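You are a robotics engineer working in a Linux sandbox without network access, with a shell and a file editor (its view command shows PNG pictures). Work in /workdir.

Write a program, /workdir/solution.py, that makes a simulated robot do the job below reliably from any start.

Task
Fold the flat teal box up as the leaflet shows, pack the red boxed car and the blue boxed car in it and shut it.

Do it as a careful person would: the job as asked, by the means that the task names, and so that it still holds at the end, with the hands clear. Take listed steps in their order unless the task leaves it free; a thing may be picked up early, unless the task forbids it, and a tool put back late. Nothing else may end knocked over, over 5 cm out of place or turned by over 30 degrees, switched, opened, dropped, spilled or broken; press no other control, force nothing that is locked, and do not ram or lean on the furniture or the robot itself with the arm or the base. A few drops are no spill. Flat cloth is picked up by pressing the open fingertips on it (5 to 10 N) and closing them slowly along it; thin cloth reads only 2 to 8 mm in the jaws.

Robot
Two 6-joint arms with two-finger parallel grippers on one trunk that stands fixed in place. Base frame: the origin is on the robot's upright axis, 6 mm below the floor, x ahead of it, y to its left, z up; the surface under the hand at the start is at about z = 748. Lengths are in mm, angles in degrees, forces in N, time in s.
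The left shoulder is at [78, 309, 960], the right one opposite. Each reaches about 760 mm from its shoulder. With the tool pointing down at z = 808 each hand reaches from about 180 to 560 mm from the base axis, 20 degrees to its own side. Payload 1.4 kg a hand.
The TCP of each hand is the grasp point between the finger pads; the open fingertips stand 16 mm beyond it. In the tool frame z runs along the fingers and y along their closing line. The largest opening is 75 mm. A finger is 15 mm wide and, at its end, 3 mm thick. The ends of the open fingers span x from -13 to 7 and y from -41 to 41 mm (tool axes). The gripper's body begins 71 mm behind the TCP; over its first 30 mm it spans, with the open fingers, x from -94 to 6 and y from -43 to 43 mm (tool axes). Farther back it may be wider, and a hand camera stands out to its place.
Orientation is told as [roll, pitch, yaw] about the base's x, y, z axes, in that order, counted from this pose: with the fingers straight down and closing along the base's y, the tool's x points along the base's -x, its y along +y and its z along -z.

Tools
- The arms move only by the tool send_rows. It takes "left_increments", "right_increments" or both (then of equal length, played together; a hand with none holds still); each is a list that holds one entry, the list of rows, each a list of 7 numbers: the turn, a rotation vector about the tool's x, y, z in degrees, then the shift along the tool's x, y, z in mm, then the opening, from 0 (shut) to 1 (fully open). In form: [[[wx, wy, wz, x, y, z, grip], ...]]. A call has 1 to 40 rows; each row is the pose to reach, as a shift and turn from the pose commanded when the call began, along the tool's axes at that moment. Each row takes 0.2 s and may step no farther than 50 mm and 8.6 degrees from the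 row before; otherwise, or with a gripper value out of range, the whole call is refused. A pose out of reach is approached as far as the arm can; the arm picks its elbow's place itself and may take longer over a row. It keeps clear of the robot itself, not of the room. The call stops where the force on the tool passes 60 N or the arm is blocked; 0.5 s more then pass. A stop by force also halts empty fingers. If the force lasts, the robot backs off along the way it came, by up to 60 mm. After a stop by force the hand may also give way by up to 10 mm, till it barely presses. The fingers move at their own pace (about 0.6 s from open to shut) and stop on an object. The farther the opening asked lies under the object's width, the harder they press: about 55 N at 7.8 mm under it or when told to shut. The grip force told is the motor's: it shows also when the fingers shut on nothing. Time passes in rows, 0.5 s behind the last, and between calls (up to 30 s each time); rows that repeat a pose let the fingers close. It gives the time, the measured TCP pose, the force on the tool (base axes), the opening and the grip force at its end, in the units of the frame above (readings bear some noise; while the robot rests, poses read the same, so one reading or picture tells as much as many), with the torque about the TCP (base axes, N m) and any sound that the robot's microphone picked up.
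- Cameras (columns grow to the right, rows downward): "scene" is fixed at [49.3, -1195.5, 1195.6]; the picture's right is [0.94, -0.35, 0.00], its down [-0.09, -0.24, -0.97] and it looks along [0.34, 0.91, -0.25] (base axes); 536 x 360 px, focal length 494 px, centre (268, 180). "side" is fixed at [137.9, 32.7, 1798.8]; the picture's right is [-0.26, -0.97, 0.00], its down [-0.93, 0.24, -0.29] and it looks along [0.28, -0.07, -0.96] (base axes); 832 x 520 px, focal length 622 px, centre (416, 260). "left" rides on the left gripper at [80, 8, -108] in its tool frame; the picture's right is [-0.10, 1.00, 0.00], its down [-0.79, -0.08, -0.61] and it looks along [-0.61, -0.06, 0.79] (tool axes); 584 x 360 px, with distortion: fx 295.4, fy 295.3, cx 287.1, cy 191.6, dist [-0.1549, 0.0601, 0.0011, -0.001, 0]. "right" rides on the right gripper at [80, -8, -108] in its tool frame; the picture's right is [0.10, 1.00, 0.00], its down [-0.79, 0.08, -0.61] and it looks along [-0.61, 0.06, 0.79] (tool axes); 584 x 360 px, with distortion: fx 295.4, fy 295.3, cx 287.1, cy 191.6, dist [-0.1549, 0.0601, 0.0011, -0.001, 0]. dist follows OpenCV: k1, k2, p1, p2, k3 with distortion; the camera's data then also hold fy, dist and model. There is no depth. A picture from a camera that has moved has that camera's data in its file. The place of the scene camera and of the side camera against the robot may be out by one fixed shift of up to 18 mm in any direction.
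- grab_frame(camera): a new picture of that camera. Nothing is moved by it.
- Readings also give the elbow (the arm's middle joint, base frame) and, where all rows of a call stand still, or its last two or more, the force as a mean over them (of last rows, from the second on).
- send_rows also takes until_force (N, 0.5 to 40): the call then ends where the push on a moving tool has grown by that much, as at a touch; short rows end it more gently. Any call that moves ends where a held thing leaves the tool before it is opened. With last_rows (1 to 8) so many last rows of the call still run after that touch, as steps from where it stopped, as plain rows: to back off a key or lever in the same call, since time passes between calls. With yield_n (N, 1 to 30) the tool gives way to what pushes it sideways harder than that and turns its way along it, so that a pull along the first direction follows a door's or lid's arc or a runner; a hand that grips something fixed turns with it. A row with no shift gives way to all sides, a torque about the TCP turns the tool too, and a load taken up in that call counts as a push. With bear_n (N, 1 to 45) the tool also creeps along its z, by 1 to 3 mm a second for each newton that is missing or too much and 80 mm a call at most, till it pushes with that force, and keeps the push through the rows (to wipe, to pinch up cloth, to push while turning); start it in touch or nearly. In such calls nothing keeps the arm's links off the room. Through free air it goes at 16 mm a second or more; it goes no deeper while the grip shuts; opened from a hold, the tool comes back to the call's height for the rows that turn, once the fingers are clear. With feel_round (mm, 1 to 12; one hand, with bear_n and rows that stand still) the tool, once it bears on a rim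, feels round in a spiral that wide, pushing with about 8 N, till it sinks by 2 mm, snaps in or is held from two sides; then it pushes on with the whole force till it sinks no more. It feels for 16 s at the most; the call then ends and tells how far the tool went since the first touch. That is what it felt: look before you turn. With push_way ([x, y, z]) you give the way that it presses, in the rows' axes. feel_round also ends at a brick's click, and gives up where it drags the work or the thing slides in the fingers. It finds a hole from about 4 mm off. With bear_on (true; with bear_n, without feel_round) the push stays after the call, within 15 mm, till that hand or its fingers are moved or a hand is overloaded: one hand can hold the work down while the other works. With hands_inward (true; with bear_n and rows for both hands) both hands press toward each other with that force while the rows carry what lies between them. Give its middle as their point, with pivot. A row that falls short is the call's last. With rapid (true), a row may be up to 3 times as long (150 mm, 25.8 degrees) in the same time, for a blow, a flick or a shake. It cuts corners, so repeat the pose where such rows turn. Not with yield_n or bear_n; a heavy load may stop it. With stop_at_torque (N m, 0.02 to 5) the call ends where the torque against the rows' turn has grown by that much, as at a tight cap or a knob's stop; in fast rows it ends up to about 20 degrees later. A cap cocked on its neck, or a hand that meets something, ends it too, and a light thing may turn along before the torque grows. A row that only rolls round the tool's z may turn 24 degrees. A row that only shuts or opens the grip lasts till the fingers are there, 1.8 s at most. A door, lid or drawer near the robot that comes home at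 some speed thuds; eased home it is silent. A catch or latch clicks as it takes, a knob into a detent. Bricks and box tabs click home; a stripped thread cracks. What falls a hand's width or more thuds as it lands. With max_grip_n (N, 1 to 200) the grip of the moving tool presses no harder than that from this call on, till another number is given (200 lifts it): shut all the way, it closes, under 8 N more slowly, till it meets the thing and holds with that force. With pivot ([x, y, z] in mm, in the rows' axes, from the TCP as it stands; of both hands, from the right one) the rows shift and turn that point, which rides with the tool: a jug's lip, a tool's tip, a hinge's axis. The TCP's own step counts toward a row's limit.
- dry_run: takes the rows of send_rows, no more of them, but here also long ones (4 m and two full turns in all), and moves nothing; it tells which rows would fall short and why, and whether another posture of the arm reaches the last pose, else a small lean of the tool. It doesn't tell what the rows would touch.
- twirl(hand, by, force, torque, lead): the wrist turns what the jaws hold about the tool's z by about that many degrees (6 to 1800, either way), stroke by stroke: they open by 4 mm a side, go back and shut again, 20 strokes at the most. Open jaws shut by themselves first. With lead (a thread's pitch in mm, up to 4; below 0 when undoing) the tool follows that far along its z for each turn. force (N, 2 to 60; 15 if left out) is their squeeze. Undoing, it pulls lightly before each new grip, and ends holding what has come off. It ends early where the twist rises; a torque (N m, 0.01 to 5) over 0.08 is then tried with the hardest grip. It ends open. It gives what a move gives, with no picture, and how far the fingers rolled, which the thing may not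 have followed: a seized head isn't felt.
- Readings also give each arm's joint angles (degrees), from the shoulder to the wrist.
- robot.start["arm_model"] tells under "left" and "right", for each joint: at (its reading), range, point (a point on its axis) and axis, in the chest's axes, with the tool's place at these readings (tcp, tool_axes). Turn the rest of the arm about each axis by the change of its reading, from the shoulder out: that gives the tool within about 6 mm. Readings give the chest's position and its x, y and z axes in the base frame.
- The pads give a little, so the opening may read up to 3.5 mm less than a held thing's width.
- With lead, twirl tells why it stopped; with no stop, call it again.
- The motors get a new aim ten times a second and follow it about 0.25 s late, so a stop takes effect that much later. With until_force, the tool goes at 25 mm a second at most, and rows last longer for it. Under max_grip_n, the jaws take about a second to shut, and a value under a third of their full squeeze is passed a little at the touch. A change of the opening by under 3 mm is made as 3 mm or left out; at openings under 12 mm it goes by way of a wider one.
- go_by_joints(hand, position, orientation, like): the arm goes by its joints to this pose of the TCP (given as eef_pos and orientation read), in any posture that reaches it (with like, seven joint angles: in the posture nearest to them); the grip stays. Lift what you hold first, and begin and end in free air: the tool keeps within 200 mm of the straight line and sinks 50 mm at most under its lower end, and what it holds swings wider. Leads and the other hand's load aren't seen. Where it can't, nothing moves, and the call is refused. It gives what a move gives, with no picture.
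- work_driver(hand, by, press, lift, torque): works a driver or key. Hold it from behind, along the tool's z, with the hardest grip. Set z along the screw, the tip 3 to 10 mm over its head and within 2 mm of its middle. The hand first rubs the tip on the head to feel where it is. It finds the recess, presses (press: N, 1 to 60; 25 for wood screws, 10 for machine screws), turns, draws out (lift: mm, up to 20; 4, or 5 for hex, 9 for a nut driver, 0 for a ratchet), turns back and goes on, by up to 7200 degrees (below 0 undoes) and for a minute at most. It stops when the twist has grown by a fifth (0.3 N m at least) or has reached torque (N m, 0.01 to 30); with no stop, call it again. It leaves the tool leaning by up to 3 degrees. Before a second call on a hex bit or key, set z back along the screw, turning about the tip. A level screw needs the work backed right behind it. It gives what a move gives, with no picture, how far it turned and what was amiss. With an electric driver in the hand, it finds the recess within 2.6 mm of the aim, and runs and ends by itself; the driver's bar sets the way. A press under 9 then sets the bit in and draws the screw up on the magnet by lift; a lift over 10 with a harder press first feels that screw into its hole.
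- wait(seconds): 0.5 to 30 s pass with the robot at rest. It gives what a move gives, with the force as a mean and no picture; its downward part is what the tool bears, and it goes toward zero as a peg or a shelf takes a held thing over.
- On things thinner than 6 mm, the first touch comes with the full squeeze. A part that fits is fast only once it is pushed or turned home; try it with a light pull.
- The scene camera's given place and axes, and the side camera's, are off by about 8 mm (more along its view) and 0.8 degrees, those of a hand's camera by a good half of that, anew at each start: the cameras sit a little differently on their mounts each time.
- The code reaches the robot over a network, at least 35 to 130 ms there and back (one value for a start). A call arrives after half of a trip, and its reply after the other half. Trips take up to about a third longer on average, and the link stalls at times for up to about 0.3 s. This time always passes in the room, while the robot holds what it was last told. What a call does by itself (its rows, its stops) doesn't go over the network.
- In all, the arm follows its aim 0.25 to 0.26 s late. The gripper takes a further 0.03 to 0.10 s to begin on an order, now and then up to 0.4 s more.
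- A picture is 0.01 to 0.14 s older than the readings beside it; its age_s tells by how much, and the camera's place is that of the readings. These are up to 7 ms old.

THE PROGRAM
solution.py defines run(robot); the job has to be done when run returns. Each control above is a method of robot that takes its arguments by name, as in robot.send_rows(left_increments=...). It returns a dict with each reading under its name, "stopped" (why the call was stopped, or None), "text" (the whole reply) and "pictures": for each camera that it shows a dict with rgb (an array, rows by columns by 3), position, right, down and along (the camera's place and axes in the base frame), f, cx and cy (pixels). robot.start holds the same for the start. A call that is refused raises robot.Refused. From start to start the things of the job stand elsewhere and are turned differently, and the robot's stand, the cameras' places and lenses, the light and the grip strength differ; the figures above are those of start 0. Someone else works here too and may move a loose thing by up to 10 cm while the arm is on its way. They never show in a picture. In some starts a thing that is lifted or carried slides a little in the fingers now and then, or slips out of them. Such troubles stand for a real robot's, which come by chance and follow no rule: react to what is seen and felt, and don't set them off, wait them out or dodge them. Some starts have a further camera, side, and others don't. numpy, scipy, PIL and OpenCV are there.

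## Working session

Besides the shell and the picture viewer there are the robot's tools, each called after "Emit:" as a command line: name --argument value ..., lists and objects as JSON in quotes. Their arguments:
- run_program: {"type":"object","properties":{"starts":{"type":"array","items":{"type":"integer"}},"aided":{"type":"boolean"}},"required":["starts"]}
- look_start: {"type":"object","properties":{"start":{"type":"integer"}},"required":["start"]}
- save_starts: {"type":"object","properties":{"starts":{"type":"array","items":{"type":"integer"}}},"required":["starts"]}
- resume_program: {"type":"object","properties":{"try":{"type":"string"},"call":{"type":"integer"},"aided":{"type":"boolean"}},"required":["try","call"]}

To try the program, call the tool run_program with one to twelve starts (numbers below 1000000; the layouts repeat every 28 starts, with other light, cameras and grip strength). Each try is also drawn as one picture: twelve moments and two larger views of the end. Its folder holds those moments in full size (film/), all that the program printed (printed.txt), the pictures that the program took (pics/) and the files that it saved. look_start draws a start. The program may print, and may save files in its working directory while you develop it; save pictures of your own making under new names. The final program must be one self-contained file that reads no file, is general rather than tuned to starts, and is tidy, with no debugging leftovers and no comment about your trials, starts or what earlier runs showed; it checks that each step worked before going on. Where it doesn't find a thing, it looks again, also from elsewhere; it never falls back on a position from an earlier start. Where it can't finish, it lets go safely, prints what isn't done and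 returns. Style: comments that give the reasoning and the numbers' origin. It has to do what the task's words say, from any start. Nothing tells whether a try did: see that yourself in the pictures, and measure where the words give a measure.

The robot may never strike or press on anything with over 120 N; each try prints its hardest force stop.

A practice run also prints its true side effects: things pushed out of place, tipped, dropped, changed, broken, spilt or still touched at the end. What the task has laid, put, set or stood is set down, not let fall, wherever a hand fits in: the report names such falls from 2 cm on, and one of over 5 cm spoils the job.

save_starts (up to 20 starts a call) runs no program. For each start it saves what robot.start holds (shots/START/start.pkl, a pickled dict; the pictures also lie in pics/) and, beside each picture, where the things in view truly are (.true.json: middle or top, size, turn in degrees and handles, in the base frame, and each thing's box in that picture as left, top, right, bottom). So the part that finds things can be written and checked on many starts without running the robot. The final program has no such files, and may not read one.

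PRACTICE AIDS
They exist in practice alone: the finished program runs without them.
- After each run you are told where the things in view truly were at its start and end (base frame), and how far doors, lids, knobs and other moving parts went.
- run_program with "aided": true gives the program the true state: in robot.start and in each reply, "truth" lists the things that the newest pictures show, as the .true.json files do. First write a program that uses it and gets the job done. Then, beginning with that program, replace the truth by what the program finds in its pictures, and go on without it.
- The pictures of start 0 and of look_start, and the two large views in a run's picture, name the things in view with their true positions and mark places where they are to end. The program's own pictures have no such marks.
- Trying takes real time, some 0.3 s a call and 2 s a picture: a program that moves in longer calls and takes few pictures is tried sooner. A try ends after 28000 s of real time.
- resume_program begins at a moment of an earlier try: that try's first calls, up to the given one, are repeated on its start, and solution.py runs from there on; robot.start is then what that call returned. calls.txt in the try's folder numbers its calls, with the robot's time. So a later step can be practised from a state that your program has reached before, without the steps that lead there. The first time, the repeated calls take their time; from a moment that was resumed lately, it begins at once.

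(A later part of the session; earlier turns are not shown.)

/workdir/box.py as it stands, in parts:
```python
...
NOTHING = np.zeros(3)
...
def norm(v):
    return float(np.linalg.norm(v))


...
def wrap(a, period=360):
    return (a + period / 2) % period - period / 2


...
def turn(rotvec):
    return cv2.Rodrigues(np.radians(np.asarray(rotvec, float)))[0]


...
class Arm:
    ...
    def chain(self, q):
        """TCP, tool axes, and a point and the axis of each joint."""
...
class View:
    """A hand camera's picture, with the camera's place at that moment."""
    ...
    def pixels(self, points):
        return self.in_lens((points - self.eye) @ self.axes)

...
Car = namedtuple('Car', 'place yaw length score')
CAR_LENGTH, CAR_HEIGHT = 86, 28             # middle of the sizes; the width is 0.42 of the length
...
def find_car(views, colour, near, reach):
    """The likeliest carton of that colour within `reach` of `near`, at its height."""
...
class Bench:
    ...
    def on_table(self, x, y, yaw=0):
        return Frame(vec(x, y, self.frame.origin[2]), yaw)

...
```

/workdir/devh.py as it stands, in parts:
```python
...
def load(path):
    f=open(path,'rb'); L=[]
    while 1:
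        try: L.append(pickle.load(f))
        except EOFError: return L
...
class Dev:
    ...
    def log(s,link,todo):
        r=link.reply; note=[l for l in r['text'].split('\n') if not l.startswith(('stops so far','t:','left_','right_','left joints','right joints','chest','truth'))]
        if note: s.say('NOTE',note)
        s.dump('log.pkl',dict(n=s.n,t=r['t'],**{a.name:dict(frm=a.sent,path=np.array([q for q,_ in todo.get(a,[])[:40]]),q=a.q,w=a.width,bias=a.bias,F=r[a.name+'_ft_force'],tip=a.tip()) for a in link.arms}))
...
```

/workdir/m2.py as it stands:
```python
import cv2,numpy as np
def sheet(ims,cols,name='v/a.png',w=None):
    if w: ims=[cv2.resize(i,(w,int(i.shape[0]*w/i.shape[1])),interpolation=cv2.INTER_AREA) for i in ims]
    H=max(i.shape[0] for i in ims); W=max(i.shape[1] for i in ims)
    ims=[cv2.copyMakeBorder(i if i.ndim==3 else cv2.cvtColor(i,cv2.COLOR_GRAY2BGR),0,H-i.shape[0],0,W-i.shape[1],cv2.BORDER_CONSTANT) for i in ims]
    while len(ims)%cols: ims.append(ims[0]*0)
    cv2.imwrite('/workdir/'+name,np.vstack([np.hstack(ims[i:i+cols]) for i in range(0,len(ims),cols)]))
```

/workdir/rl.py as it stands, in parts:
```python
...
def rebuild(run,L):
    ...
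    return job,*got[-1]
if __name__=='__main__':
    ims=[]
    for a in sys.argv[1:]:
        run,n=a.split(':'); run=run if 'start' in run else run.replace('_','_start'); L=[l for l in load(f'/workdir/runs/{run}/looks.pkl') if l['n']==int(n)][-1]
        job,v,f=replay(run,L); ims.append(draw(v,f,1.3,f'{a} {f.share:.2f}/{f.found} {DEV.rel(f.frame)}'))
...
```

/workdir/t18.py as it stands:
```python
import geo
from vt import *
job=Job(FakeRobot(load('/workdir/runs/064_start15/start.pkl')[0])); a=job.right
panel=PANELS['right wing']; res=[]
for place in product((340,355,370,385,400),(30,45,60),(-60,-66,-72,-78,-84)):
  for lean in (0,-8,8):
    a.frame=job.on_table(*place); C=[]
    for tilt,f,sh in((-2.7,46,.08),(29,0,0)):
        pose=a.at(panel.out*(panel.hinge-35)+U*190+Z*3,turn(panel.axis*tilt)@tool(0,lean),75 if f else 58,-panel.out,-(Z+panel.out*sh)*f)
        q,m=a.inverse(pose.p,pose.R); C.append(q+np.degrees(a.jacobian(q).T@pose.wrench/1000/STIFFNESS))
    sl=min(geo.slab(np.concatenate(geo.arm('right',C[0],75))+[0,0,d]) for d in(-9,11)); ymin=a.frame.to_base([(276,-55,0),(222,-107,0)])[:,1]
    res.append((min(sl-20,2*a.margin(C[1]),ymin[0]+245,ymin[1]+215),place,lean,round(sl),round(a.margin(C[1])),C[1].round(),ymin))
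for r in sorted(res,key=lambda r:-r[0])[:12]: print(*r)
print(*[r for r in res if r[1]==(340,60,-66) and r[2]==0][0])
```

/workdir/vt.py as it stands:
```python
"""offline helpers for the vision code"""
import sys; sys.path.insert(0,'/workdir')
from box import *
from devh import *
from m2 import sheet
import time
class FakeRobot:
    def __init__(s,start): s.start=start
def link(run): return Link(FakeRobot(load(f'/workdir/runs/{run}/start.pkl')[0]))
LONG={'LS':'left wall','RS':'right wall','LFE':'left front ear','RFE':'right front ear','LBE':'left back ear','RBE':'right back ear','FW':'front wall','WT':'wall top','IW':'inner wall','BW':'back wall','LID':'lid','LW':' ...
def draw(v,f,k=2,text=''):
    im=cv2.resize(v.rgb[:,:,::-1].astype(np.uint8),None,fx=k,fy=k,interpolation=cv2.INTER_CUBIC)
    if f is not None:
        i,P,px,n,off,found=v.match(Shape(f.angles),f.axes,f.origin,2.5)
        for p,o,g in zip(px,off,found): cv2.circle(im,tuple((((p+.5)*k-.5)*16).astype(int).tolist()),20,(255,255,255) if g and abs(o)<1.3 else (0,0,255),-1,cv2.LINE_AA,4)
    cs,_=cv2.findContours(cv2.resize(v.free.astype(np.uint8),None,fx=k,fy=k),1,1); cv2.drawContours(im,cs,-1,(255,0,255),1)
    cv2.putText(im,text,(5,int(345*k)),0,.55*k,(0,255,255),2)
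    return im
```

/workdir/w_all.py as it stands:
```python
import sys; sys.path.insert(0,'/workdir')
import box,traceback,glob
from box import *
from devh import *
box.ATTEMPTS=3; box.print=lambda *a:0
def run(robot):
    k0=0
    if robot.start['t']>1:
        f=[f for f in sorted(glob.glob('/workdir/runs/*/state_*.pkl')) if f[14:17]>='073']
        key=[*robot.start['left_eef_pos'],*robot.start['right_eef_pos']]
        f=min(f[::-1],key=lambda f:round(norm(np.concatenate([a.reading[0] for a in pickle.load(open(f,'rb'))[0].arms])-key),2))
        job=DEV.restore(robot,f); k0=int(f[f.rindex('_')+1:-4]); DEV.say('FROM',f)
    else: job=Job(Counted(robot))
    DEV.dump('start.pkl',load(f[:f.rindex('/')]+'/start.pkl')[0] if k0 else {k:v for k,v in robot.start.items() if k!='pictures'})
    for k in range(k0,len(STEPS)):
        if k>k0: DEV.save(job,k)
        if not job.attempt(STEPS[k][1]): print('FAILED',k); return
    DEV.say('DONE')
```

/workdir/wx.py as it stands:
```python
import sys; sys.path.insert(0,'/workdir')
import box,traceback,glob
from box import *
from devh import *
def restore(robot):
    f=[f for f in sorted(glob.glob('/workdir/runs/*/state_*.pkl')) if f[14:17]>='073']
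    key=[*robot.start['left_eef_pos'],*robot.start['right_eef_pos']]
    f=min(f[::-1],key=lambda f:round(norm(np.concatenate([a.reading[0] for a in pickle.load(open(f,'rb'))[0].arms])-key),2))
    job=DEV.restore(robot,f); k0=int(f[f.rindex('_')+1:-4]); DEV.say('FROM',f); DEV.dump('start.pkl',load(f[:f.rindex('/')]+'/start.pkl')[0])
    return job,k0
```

```bash
cd /workdir && cat > /tmp/t.py <<'EOF'
from vt import *
import glob
for s in (1,3,5,7,8,9):
    run=f'073_start{s}'; l=link(run); L=load(f'runs/{run}/log.pkl'); out=[]
    for a in l.arms:
        E=[]; D=[]
        for r in L:
            d=r[a.name]
            if len(d['path']) and d['tip'][2]>60 and d['w']>70 and r['n']>20:
                dq=d['path'][-1]-d['q']; D.append(dq); E.append(a.chain(d['q'])[0]-a.chain(d['path'][-1]-d['bias'])[0])
        D=np.array(D); E=np.array(E); print(s,a.name,len(E),'dq half range',(np.percentile(D,95,0)-np.percentile(D,5,0))/2,'mid',(np.percentile(D,95,0)+np.percentile(D,5,0))/2,'max err',abs(E).max(0))
run='073_start9'; l=link(run); a=l.arms[1]
for r in load(f'runs/{run}/log.pkl'):
    d=r['right']
    if r['n'] in (323,325,338,340): print(r['n'],d['path'][-1]-d['q'],d['bias'],a.chain(d['q'])[0]-a.chain(d['path'][-1]-d['bias'])[0],d['tip'],d['F'])
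EOF
PYTHONPATH=. python /tmp/t.py
```

```text
Traceback (most recent call last):
  File "/tmp/t.py", line 1, in <module>
    from vt import *
  File "/workdir/vt.py", line 3, in <module>
    from box import *
  File "/workdir/box.py", line 11, in <module>
    import re; from devh import DEV
               ^^^^^^^^^^^^^^^^^^^^
  File "/workdir/devh.py", line 3, in <module>
    from lib0 import SHORT
  File "/workdir/lib0.py", line 66, in <module>
    import cv2
ModuleNotFoundError: No module named 'cv2'
```

```bash
cd /workdir && cp /tmp/t.py t18.py && python t18.py
```

```text
1 left 38 dq half range [0.4 0.6 0.6 0.6 0.3 0.4] mid [-0.1 -0.  -0.  -0.1 -0.  -0.1] max err [3.8 3.4 4.2]
1 right 51 dq half range [0.4 0.6 0.7 0.6 0.3 0.4] mid [ 0.1 -0.2 -0.1  0.2 -0.   0.1] max err [6.2 4.8 6.2]
3 left 39 dq half range [0.4 0.6 0.6 0.5 0.4 0.3] mid [-0.1 -0.   0.   0.1 -0.1  0. ] max err [4.3 3.  5. ]
3 right 49 dq half range [0.3 0.6 0.7 0.6 0.4 0.3] mid [ 0.1  0.  -0.2  0.1  0.   0.1] max err [5.4 5.5 5.8]
5 left 30 dq half range [0.3 0.6 0.7 0.5 0.4 0.4] mid [-0.1 -0.  -0.1  0.   0.1 -0. ] max err [3.4 3.2 3.6]
5 right 163 dq half range [0.2 0.6 0.8 0.6 0.4 0.3] mid [-0.1  0.3 -0.5  0.3 -0.2 -0. ] max err [4.  2.9 5. ]
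7 left 64 dq half range [0.2 0.6 0.7 0.5 0.4 0.4] mid [-0.   0.  -0.2  0.2  0.   0.1] max err [3.8 2.8 6.2]
7 right 66 dq half range [0.3 0.6 0.5 0.5 0.5 0.4] mid [-0.1 -0.  -0.   0.   0.  -0.1] max err [4.  5.1 7.5]
8 left 55 dq half range [0.4 0.6 0.6 0.7 0.4 0.5] mid [-0.1 -0.1 -0.   0.  -0.1  0.1] max err [5.8 4.9 4.5]
8 right 83 dq half range [0.4 0.7 0.6 0.5 0.5 0.5] mid [-0.   0.  -0.1  0.1 -0.  -0.1] max err [4.2 4.5 6.6]
9 left 41 dq half range [0.9 1.1 1.7 1.5 1.6 0.9] mid [ 0.7  0.1  1.  -1.   1.2  0.6] max err [ 5.2  6.8 10.7]
9 right 58 dq half range [1.5 1.6 4.1 4.3 2.3 1.3] mid [ 1.1  0.4 -3.7  3.9  1.9 -0.9] max err [19.2 14.3  9.7]
323 [-0.3 -1.4 -4.1  8.   3.9 -2.4] [ 0.4  0.4 -4.5  6.   3.4 -1.2] [ 4.6  6.9 -5. ] [ 258.5 -181.9   64.3] [0.2, -0.2, 0.5]
325 [-1.4 -3.8 -2.2  8.5  3.9 -2.9] [ 0.1 -0.3 -4.4  6.8  3.6 -1.7] [ 8.1 11.  -7.5] [ 255.2 -175.2   -0.1] [-0.3, -0.3, 0.5]
338 [-0.3 -1.3 -4.3  8.   3.9 -2.2] [ 0.1 -0.3 -4.4  6.8  3.6 -1.7] [ 1.9  3.6 -3.4] [ 259.8 -183.7   66. ] [-0.2, -0.5, 0.0]
340 [-1.3 -4.1 -1.9  8.3  3.9 -2.9] [-0.1 -0.7 -4.3  7.3  3.7 -1.9] [ 8.4  9.6 -6.2] [ 256.6 -175.5    1.3] [-0.1, -0.5, 1.5]
```

```bash
cd /workdir && cat > rc.py <<'EOF'
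"""replay car looks: rc.py run:n ... -> v/rc.png"""
from rl import *
def carview(run,n):
    L=[l for l in load(f'/workdir/runs/{run}/looks.pkl') if l['n']==int(n)][-1]; job,arm=rebuild(run,L); return L,job,View(arm,L['c'])
def drawcar(v,c,k,text):
    im=draw(v,None,k,text)
    for z in (0,CAR_HEIGHT):
        P=c.place+Z*z+np.array([(a*.5,b*.21,0) for a,b in((1,1),(1,-1),(-1,-1),(-1,1))])*c.length@turn(Z*c.yaw).T
        cv2.polylines(im,[((v.pixels(P)+.5)*k).astype(np.int32)],True,(0,255,0) if z else (0,0,0),1)
    return im
if __name__=='__main__':
    ims=[]
    for a in sys.argv[1:]:
        run,n=a.split(':'); L,job,v=carview(run.replace('_','_start'),n); c=Car(*L['car']) if 'car' in L else Car(NOTHING,0,0,0); ims.append(drawcar(v,c,1.1,f'{a} {c.score:.2f}'))
    ims+=[ims[0]*0]*(len(ims)%2)
    cv2.imwrite('/workdir/v/rc.png',np.vstack([np.hstack(ims[i:i+2]) for i in range(0,len(ims),2)]))
EOF
python rc.py 073_4:66 073_4:68 073_4:70 073_2:21
```

```text
(no output)
```

View /workdir/v/rc.png

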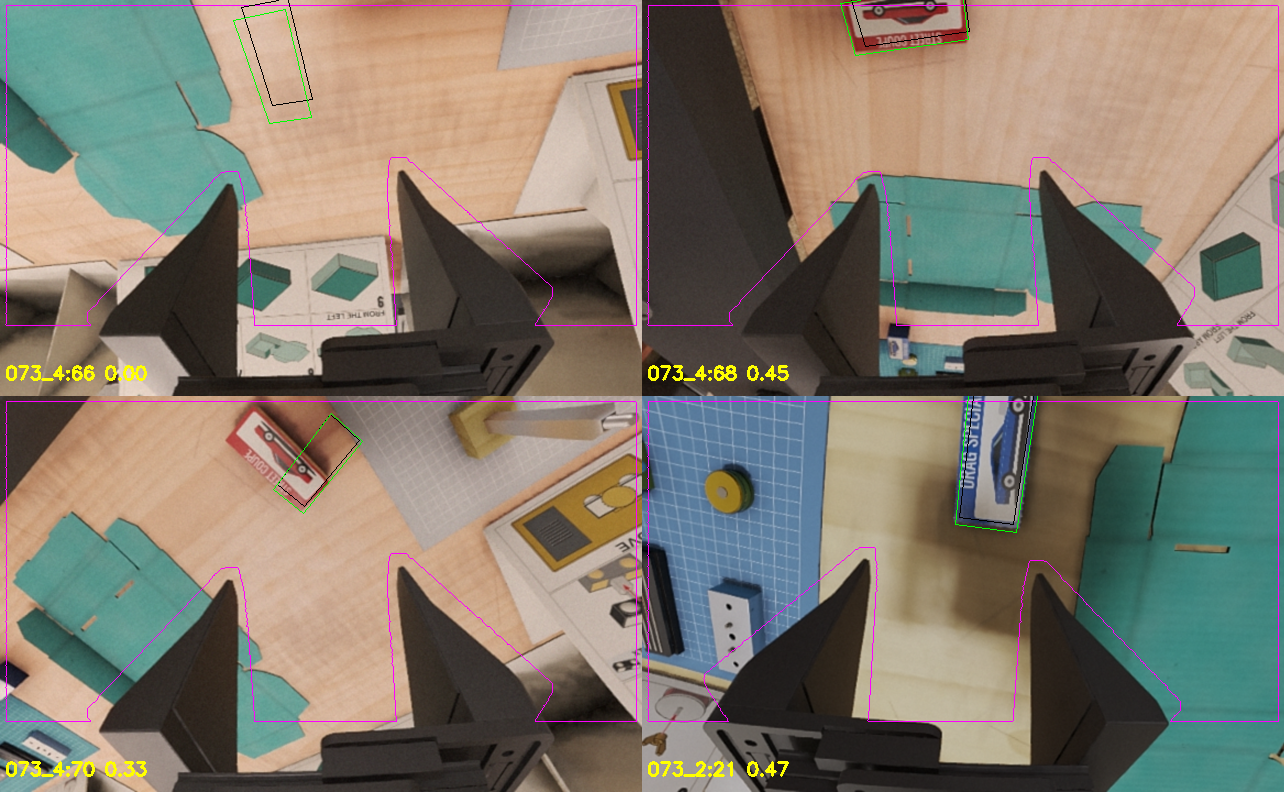

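```bash
cd /workdir && cat > t19.py <<'EOF'
from rl import *
from multiprocessing import Pool
import glob,os
def one(run):
    Ls=load(f'/workdir/runs/{run}/looks.pkl'); out=[]
    if not os.path.exists(f'/workdir/runs/{run}/state_1.pkl'): return ''
    j1=pickle.load(open(f'/workdir/runs/{run}/state_1.pkl','rb'))[0]
    res={'red':[],'blue':[]}
    for L in Ls:
        if not (L['tag']=='survey' or run=='073_start4' and L['n'] in (66,68,70,77,79,81)): continue
        job,arm=rebuild(run,L)
        for a,b in zip(job.arms,j1.arms): a.errors=b.errors
        v=View(arm,L['c'])
        for colour,s in (('red',1),('blue',-1)):
            c=find_car([v],colour,j1.on_table(400,180*s).origin,280); e=norm(c.place-j1.cars[colour].place)+abs(wrap(c.yaw-j1.cars[colour].yaw,180))/2
            res[colour].append(f"{c.score*100:.0f}{'' if e<16 or c.score==0 else 'x'}")
    return run+' '+' | '.join(' '.join(r) for r in res.values())
if __name__=='__main__':
    runs={os.path.basename(r).split('_')[1]:os.path.basename(r) for r in sorted(glob.glob('/workdir/runs/06[1-6]*')+glob.glob('/workdir/runs/073*')) if os.path.exists(r+'/state_1.pkl')}
    print(*Pool(2).map(one,runs.values()),sep='\n')
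EOF
time python t19.py
```

```text
066_start0 56 23x 27x 54x 51 27x 17x 65x | 32x 22x 0 63x 62 73x 0 38x
061_start14 59 13x 0 0 32x 14x 0 35x | 53 60x 28x 19x 65 73x 42x 44x
066_start15 29 0 0 0 11x 66x 17x 25x | 33x 32x 15x 34x 28x 72x 93x 46x
061_start6 82 26x 17x 43x 62x 28x 29x 35x | 7x 31x 0 27x 39x 0 0 11x
066_start101 65 30x 33x 55x 68x 15x 18x 77x | 24x 47x 22x 37x 33x 0 15x 0
066_start102 0 0 0 0 30x 59x 16x 22x | 25x 35x 17x 35x 40x 12x 11x 24x
073_start1 27 0 0 0 34 52x 27x 37x | 31x 33x 0 36x 69 61x 0 29x
073_start2 42 0 0 12x 50x 7x 0 34x | 25 67x 28x 24x 78 22x 58x 12x
073_start3 79 0 0 0 51 19x 22x 48x | 45x 51x 42x 26x 78 38x 56x 19x
073_start4 17x 0 0 17x 26x 28x 23x 19x 0 45 31x 0 6x 27x | 30x 17x 5x 50x 66 61x 29x 39x 0 7x 14x 18x 50x 87x
073_start5 59 50x 0 53x 54x 20x 3x 63x | 35 9x 13x 44x 70 0 0 23x
073_start7 50 20x 29x 60x 60x 25x 40x 51x | 29x 56x 16x 36x 53x 0 15x 0
073_start8 70 18x 10x 22x 60x 24x 14x 34x | 36x 37x 6x 54x 63 73x 0 0
073_start9 69 75x 0 51x 46x 5x 8x 43x | 43x 32x 18x 71x 80 42x 61x 67x
real	0m11.841s
user	0m18.930s
sys	0m0.897s
```

```bash
cd /workdir && cp w_all.py solution.py && ls src && wc -l src/*.py && cat src/a_*.py src/b_*.py
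```

```text
a_geom.py
b_arm.py
c_model.py
d_view.py
e_calib.py
f_cars.py
g_bench.py
h_move.py
i_fold.py
j_lid.py
  100 src/a_geom.py
  299 src/b_arm.py
  140 src/c_model.py
  174 src/d_view.py
   73 src/e_calib.py
   66 src/f_cars.py
  152 src/g_bench.py
  239 src/h_move.py
  305 src/i_fold.py
  202 src/j_lid.py
 1750 total
"""Fold a flat roll-end mailer box, pack two boxed toy cars in it and shut it.

Units are mm, degrees, N and s.  The box frame has its origin on the table
under the middle of the box's floor, u toward the lid, v to the left, z up.

The arms are soft and their readings are degrees off, so the program
  * calibrates both arms against the flat blank with the hand cameras,
  * follows the box and the angle of each crease with a model of its panels,
  * pushes by adding to each command the joint deflection that the push needs.
"""
import re
from collections import namedtuple
from contextlib import suppress
from itertools import product

import cv2
import numpy as np
from scipy.ndimage import map_coordinates
from scipy.optimize import least_squares
from scipy.spatial.transform import Rotation


class Trouble(Exception):
    """A step did not come out as it should."""


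def expect(condition, complaint):
    if not condition:
        raise Trouble(complaint)


# ---------------------------------------------------------------- geometry

U, V, Z = np.eye(3)
NOTHING = np.zeros(3)


def vec(*x):
    return np.array(x, float)


def norm(v):
    return float(np.linalg.norm(v))


def sin(a):
    return np.sin(np.radians(a))


def cos(a):
    return np.cos(np.radians(a))


def atan(y, x):
    return np.degrees(np.arctan2(y, x))


def wrap(a, period=360):
    return (a + period / 2) % period - period / 2


def heading(a):
    """Level unit vector at the angle a from the first axis."""
    return vec(cos(a), sin(a), 0)


def turn(rotvec):
    return cv2.Rodrigues(np.radians(np.asarray(rotvec, float)))[0]


def rotvec(R):
    return Rotation.from_matrix(R).as_rotvec(degrees=True)


def sweep(a, b, step):
    """Values after a up to b, no farther apart than step."""
    return np.linspace(a, b, int(abs(b - a) / step) + 2)[1:]


def tool(camera, lean=0, toward=0):
    """Tool axes: fingers down, the camera's side at the heading `camera`,
    the wrist leaning by `lean` to the heading `toward`."""
    x = heading(camera)
    return turn(np.cross(Z, heading(toward)) * lean) @ np.array([x, np.cross(-Z, x), -Z]).T


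class Frame(namedtuple('Frame', 'origin yaw')):
    """A level frame on the table."""

    @property
    def axes(self):
        return turn(Z * self.yaw)

    def to_base(self, p):
        return self.origin + np.asarray(p, float) @ self.axes.T

    def from_base(self, p):
        return (p - self.origin) @ self.axes


# -------------------------------------------------------------------- arms

Pose = namedtuple('Pose', 'p R opening wrench')
OPEN = 75.0
TIP = 16.0                                  # fingertips beyond the TCP
STIFFNESS = vec(80, 80, 80, 10, 10, 10)     # N m/rad: deflection against force read
LEAD = 182                                  # a command 200 mm ahead of the tool counts as blocked
# Balls that cover a hand: x, z (tool frame) and radius.
HAND_BALLS = ((-20, -25, 45), (-44, -65, 62), (-44, -130, 42), (-44, -180, 45), (85, -120, 28), (35, -140, 25))
SHELF_EDGE = vec(168, 893)                  # x and z of the robot's own shelf under its shoulders
MID_POSTURE = vec(25, 40, 95, 45, 90, 0)
# Spread of an arm's errors: joint zeros (degrees), joint scales (degrees per
# radian), sag (degrees per N m), and the camera's mount (mm, degrees).
ERROR_SPREAD = vec(1.5, 1.5, 1.5, 4, 2, 4, .5, 1, .5, .5, .5, .2,
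                   .001, .08, .1, .4, .6, .1, 4, 4, 4, .4, .4, .4)


class Arm:
    """Kinematics, calibration and commanded state of one arm."""

    JOINTS = [0, 1, 3, 4, 5, 6]             # the third reading is a fixed joint

    def __init__(self, link, name):
        self.link, self.name = link, name
        self.sign = 1 if name == 'left' else -1
        start = link.reply
        model, chest = start['arm_model'][name], vec(*start['chest position'])
        self.zero, self.range, points, axes = (
            np.array(model[k], float)[self.JOINTS] for k in ('at', 'range', 'point', 'axis'))
        self.points = points + chest
        self.axes = axes / np.linalg.norm(axes, axis=1, keepdims=True)
        self.tcp = vec(*model['tcp']) + chest
        self.tool_axes = Rotation.from_matrix(np.array(model['tool_axes']).T).as_matrix()
        self.mid_load = self.own_weight(MID_POSTURE)
        self.errors = np.zeros(len(ERROR_SPREAD))
        self.frame = Frame(NOTHING, 0.0)    # the box frame as this arm sees it
        self.q = self.zero
        self.read(start)
        self.bias = np.zeros(6)
        self.rebase(min(OPEN, self.width))

    # Kinematics

    def chain(self, q):
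        """TCP, tool axes, and a point and the axis of each joint."""
        R, t, points, axes = np.eye(3), NOTHING, [], []
        for point, axis, angle in zip(self.points, self.axes, q - self.zero):
            points.append(R @ point + t)
            axes.append(R @ axis)
            R = R @ turn(axis * angle)
            t = points[-1] - R @ point
        return R @ self.tcp + t, R @ self.tool_axes, np.array(points), np.array(axes)

    def jacobian(self, q):
        p, _, points, axes = self.chain(q)
        return np.vstack([np.cross(axes, p - points).T, axes.T])

    def inverse(self, p, R, q=None):
        """Joint angles for a tool pose, and how far they miss it."""
        if q is None:
            swing = atan(*(p - self.points[0])[1::-1])
            roll = self.sign * wrap(atan(R[1, 0], R[0, 0]) - swing - 180)
            q = vec(-self.sign * swing, 35, 90, 50, 90, roll)
        scale = vec(1, 1, 1, 200, 200, 200)  # a radian counts as 200 mm
        for _ in range(60):
            p_now, R_now = self.chain(q)[:2]
            miss = scale * np.r_[p - p_now, np.radians(rotvec(R @ R_now.T))]
            if norm(miss) < 0.03:
                break
            J = scale[:, None] * self.jacobian(q)
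            step = np.degrees(np.linalg.solve(J.T @ J + 25 * np.eye(6), J.T @ miss))
            q = q + step * min(1, 20 / abs(step).max())
        return q, norm(miss)

    def margin(self, q):
        return np.minimum(q - self.range[:, 0], self.range[:, 1] - q).min()

    # Calibration: true joint angles = readings + zero, scale and sag errors

    def own_weight(self, q):
        """Joint torques from rough link masses; only their trend matters."""
        p, R, at, axes = self.chain(q)
        centres = np.array([(at[1] + at[2]) / 2, (at[2] + at[3]) / 2, (at[3] + at[4]) / 2,
                            at[4], p + R @ vec(-40, 0, -85)])
        kg = vec(1, 1, .4, .4, .8)
        moments = [kg[max(j - 1, 0):] @ (centres[max(j - 1, 0):] - at[j]) for j in range(6)]
        return np.sum(axes * np.cross(moments, -9.81e-3 * Z), axis=1)

    def error_terms(self, q):
        return np.array([np.ones(6), np.radians(q - MID_POSTURE), self.own_weight(q) - self.mid_load])

    def offset(self, q):
        return (self.errors[:18].reshape(3, 6) * self.error_terms(q)).sum(0)

    def pose(self):
        """Where the tool truly is."""
        return self.chain(self.q + self.offset(self.q))[:2]

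    def mount(self, errors=None):
        """The camera's place and axes in the tool frame."""
        errors = self.errors if errors is None else errors
        axes = turn(Z * (90 + 5.59 * self.sign)) @ turn(U * -37.76)
        return vec(80, 8 * self.sign, -108) + errors[18:21], axes @ turn(errors[21:])

    def joints_for(self, pose, q=None):
        """Readings at which the tool truly has this pose, and the command
        that also makes it push with the pose's wrench."""
        true, miss = self.inverse(pose.p, pose.R, None if q is None else q + self.offset(q))
        q = true - self.offset(true - self.offset(true))
        J = self.jacobian(q)
        give = J.T @ pose.wrench / 1000 / STIFFNESS
        command = q + self.bias + np.degrees(give) * LEAD / max(LEAD, norm(J[:3] @ give))
        expect(miss < 1 and self.margin(command) > 1, f'the {self.name} hand cannot reach {pose.p.round()}')
        return q, command

    # State

    def read(self, reply):
        self.reading = vec(*reply[self.name + '_eef_pos']), vec(*reply[self.name + '_orientation'])
        R = Rotation.from_euler('xyz', self.reading[1], degrees=True).as_matrix() @ tool(180)
        # The pose is told more finely than the joint angles are.
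        self.q = self.inverse(self.reading[0], R, vec(*reply[self.name + '_joint angles'])[self.JOINTS])[0]
        self.width, self.squeeze = reply[self.name + '_grip_width'], reply[self.name + '_finger_force']

    def rebase(self, opening):
        """The robot now commands the measured pose."""
        self.sent = self.q
        self.aim = Pose(*self.pose(), opening, np.zeros(6))

    def recalibrate(self, errors):
        self.errors = errors
        q = self.sent - self.bias
        self.aim = Pose(*self.chain(q + self.offset(q))[:2], self.aim.opening, np.zeros(6))

    def trim(self):
        """In free air, take part of the gap between command and reading into
        later commands; the rest is joint friction, which changes sides."""
        self.bias = self.bias + 0.4 * (self.sent - self.q - self.bias)

    # Poses and moves in the box frame

    @staticmethod
    def fingertip(R, gap, side):
        """From the TCP to the point between the fingertips, or to the tip of
        the finger that lies toward `side`."""
        return R @ vec(0, 0 if side is None else np.sign(R[:, 1] @ side) * (gap / 2 + 1), TIP)

    def at(self, point, R, gap=0, side=None, force=NOTHING, opening=None):
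        """Pose with a fingertip at `point` that pushes with `force`.  The jaws
        are `gap` apart; a smaller `opening` makes them squeeze."""
        axes = self.frame.axes
        lever, force = axes @ self.fingertip(R, gap, side), axes @ force
        return Pose(self.frame.to_base(point) - lever, axes @ R,
                    gap if opening is None else opening, np.r_[force, np.cross(lever, force)])

    def tip(self, side=None):
        p, R = self.pose()
        return self.frame.from_base(p) + self.fingertip(self.frame.axes.T @ R, self.width, side)

    def go(self, *poses, **how):
        self.link.move({self: poses}, **how)

    def travel(self, pose, rest=1):
        self.link.travel({self: pose}, rest)

    def jaws(self, opening, grip=None, rest=0):
        self.go(self.aim._replace(opening=opening), grip=grip, rest=rest)

    def shove(self, point, way, R, force, limit, gap=0, side=None, extra=NOTHING):
        """Push a fingertip to a point, harder along `way` while it lags, up to
        `limit` N.  Returns the force that it took; the arm gives 5 mm per N."""
        for _ in range(5):
            self.go(self.at(point, R, gap, side, way * force + extra), step=6, rest=1)
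            lag, before = (point - self.tip(side)) @ way, force
            DEV.note(f'shove {force:.1f} lag {lag:.1f} {point}', self, side)  #dev
            force = min(limit, force + np.clip(lag / 5, -1, 2))
            if force < before + 0.5:
                break
        return force

    def can_reach(self, *poses, elbow=5):
        """With room to spare in the joints, the elbow bent, and the hand clear of the shelf."""
        def fine(q):
            p, R = self.chain(q)[:2]
            return self.margin(q) > 5 and q[2] > elbow and all(
                norm(np.maximum((p + R @ vec(x, 0, z))[::2] - SHELF_EDGE, 0)) > radius + 8
                for x, z, radius in HAND_BALLS)

        try:
            return all(fine(q) for pose in poses for q in self.joints_for(pose))
        except Trouble:
            return False


class Link:
    """Turns poses into rows, and keeps track of what the robot was told."""

    def __init__(self, robot):
        self.robot, self.reply = robot, robot.start
        self.arms = Arm(self, 'left'), Arm(self, 'right')
        self.clicks = 0

    def call(self, control, **arguments):
        try:
            self.reply = getattr(self.robot, control)(**arguments)
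        except self.robot.Refused as refusal:
            raise Trouble(f'{control} was refused: {refusal}') from None
        self.clicks += sum(sounds.count('click') for sounds in re.findall('heard:.*', self.reply['text']))
        for arm in self.arms:
            arm.read(self.reply)

    def wait(self, seconds):
        self.call('wait', seconds=seconds)

    def picture(self, arm):
        return self.robot.grab_frame(camera=arm.name)['pictures'][arm.name]

    def move(self, ways, step=30, swing=7, rest=0, **how):
        """Straight lines through the poses of each arm, in step with each
        other.  A row spans `step` mm, `swing` degrees and 2.5 N at most."""
        paths = {arm: [arm.aim] for arm in ways}
        for k in range(max(map(len, ways.values()))):
            legs = {arm: (paths[arm][-1], way[min(k, len(way) - 1)]) for arm, way in ways.items()}
            rows = max(max(norm(b.p - a.p) / step, norm(rotvec(a.R.T @ b.R)) / swing,
                           norm((b.wrench - a.wrench)[:3]) / 2.5, 1) for a, b in legs.values())
            for arm, (a, b) in legs.items():
                paths[arm] += [Pose(a.p + t * (b.p - a.p), a.R @ turn(t * rotvec(a.R.T @ b.R)),
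                                    a.opening + t * (b.opening - a.opening),
                                    a.wrench + t * (b.wrench - a.wrench))
                               for t in np.linspace(0, 1, int(np.ceil(rows - 1e-6)) + 1)[1:]]
        commands = {}
        for arm, path in paths.items():
            q, commands[arm] = arm.q, []
            for pose in path[1:]:
                q, command = arm.joints_for(pose, q)
                commands[arm].append((command, pose.opening))
        self.play(commands, rest, **how)
        for arm, path in paths.items():
            arm.aim = path[-1]

    def travel(self, goals, rest=1, **how):
        """A long move through free air.  It is straight in the joints, so the
        wrist never has to roll through its stop."""
        self.play({arm: [(arm.joints_for(pose)[1], pose.opening)] for arm, pose in goals.items()}, rest, **how)
        for arm, pose in goals.items():
            arm.aim = pose

    @staticmethod
    def spaced(commands):
        """The joint commands, with more between those too far apart for a row."""
        rows = {arm: [(arm.sent, None)] for arm in commands}
        for step in zip(*commands.values()):
            rates = [arm.jacobian(q) @ (end - rows[arm][-1][0]) for arm, (end, _) in zip(rows, step)
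                     for q in np.linspace(rows[arm][-1][0], end, 3)]
            count = 1 + int(max(max(norm(np.radians(r[:3])) / 33, norm(r[3:]) / 7.3) for r in rates))
            for arm, (end, opening) in zip(rows, step):
                rows[arm] += [(q, opening) for q in np.linspace(rows[arm][-1][0], end, count + 1)[1:]]
        return {arm: rows[arm][1:] for arm in rows}

    def play(self, commands, rest=0, grip=None, loaded=False):
        """Send joint commands as rows, 40 to a call."""
        todo = self.spaced({arm: rows + rows[-1:] * rest for arm, rows in commands.items()})
        options, stops = {} if grip is None else {'max_grip_n': grip}, 0
        while any(todo.values()):
            self.call('send_rows', **options, **{
                arm.name + '_increments': [self.increments(arm, rows[:40])] for arm, rows in todo.items()})
            DEV.log(self, todo)  #dev
            stop = re.search('.*commanded pose is now the measured|.*out of reach.*', self.reply['text'])
            if not stop:
                for arm, rows in todo.items():
                    arm.sent, todo[arm] = rows[:40][-1][0], rows[40:]
                continue
            why, row = stop[0], re.search(r'row (\d+)', stop[0])
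            for arm, rows in todo.items():
                todo[arm] = rows[min(int(row[1]) if row else 1, len(rows)) - 1:]
                arm.rebase(todo[arm][0][1])
                if 'out of reach' in why:
                    self.resync(arm)
            # Card that folds away between the jaws ends a call too, and so may letting go under load.
            stops += 1
            expect(stops < 5 and ('held thing left' in why and not loaded or 'short by 0.0 mm' in why), why)
            todo = self.spaced(todo)

    @staticmethod
    def increments(arm, rows):
        p0, R0 = arm.chain(arm.sent)[:2]
        poses = [(arm.chain(q), np.clip(opening / OPEN, 0, 1)) for q, opening in rows]
        return [np.r_[rotvec(R0.T @ R), R0.T @ (p - p0), grip].tolist() for (p, R, _, _), grip in poses]

    def resync(self, arm):
        """Rows are relative, so one that falls short leaves the commanded pose
        unknown.  An absolute move to where the hand is makes it known again."""
        q = arm.q
        self.call('go_by_joints', hand=arm.name, position=arm.reading[0].tolist(),
                  orientation=arm.reading[1].tolist(), like=list(self.reply[arm.name + '_joint angles']))
        arm.rebase(arm.aim.opening)
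        arm.sent = q
```

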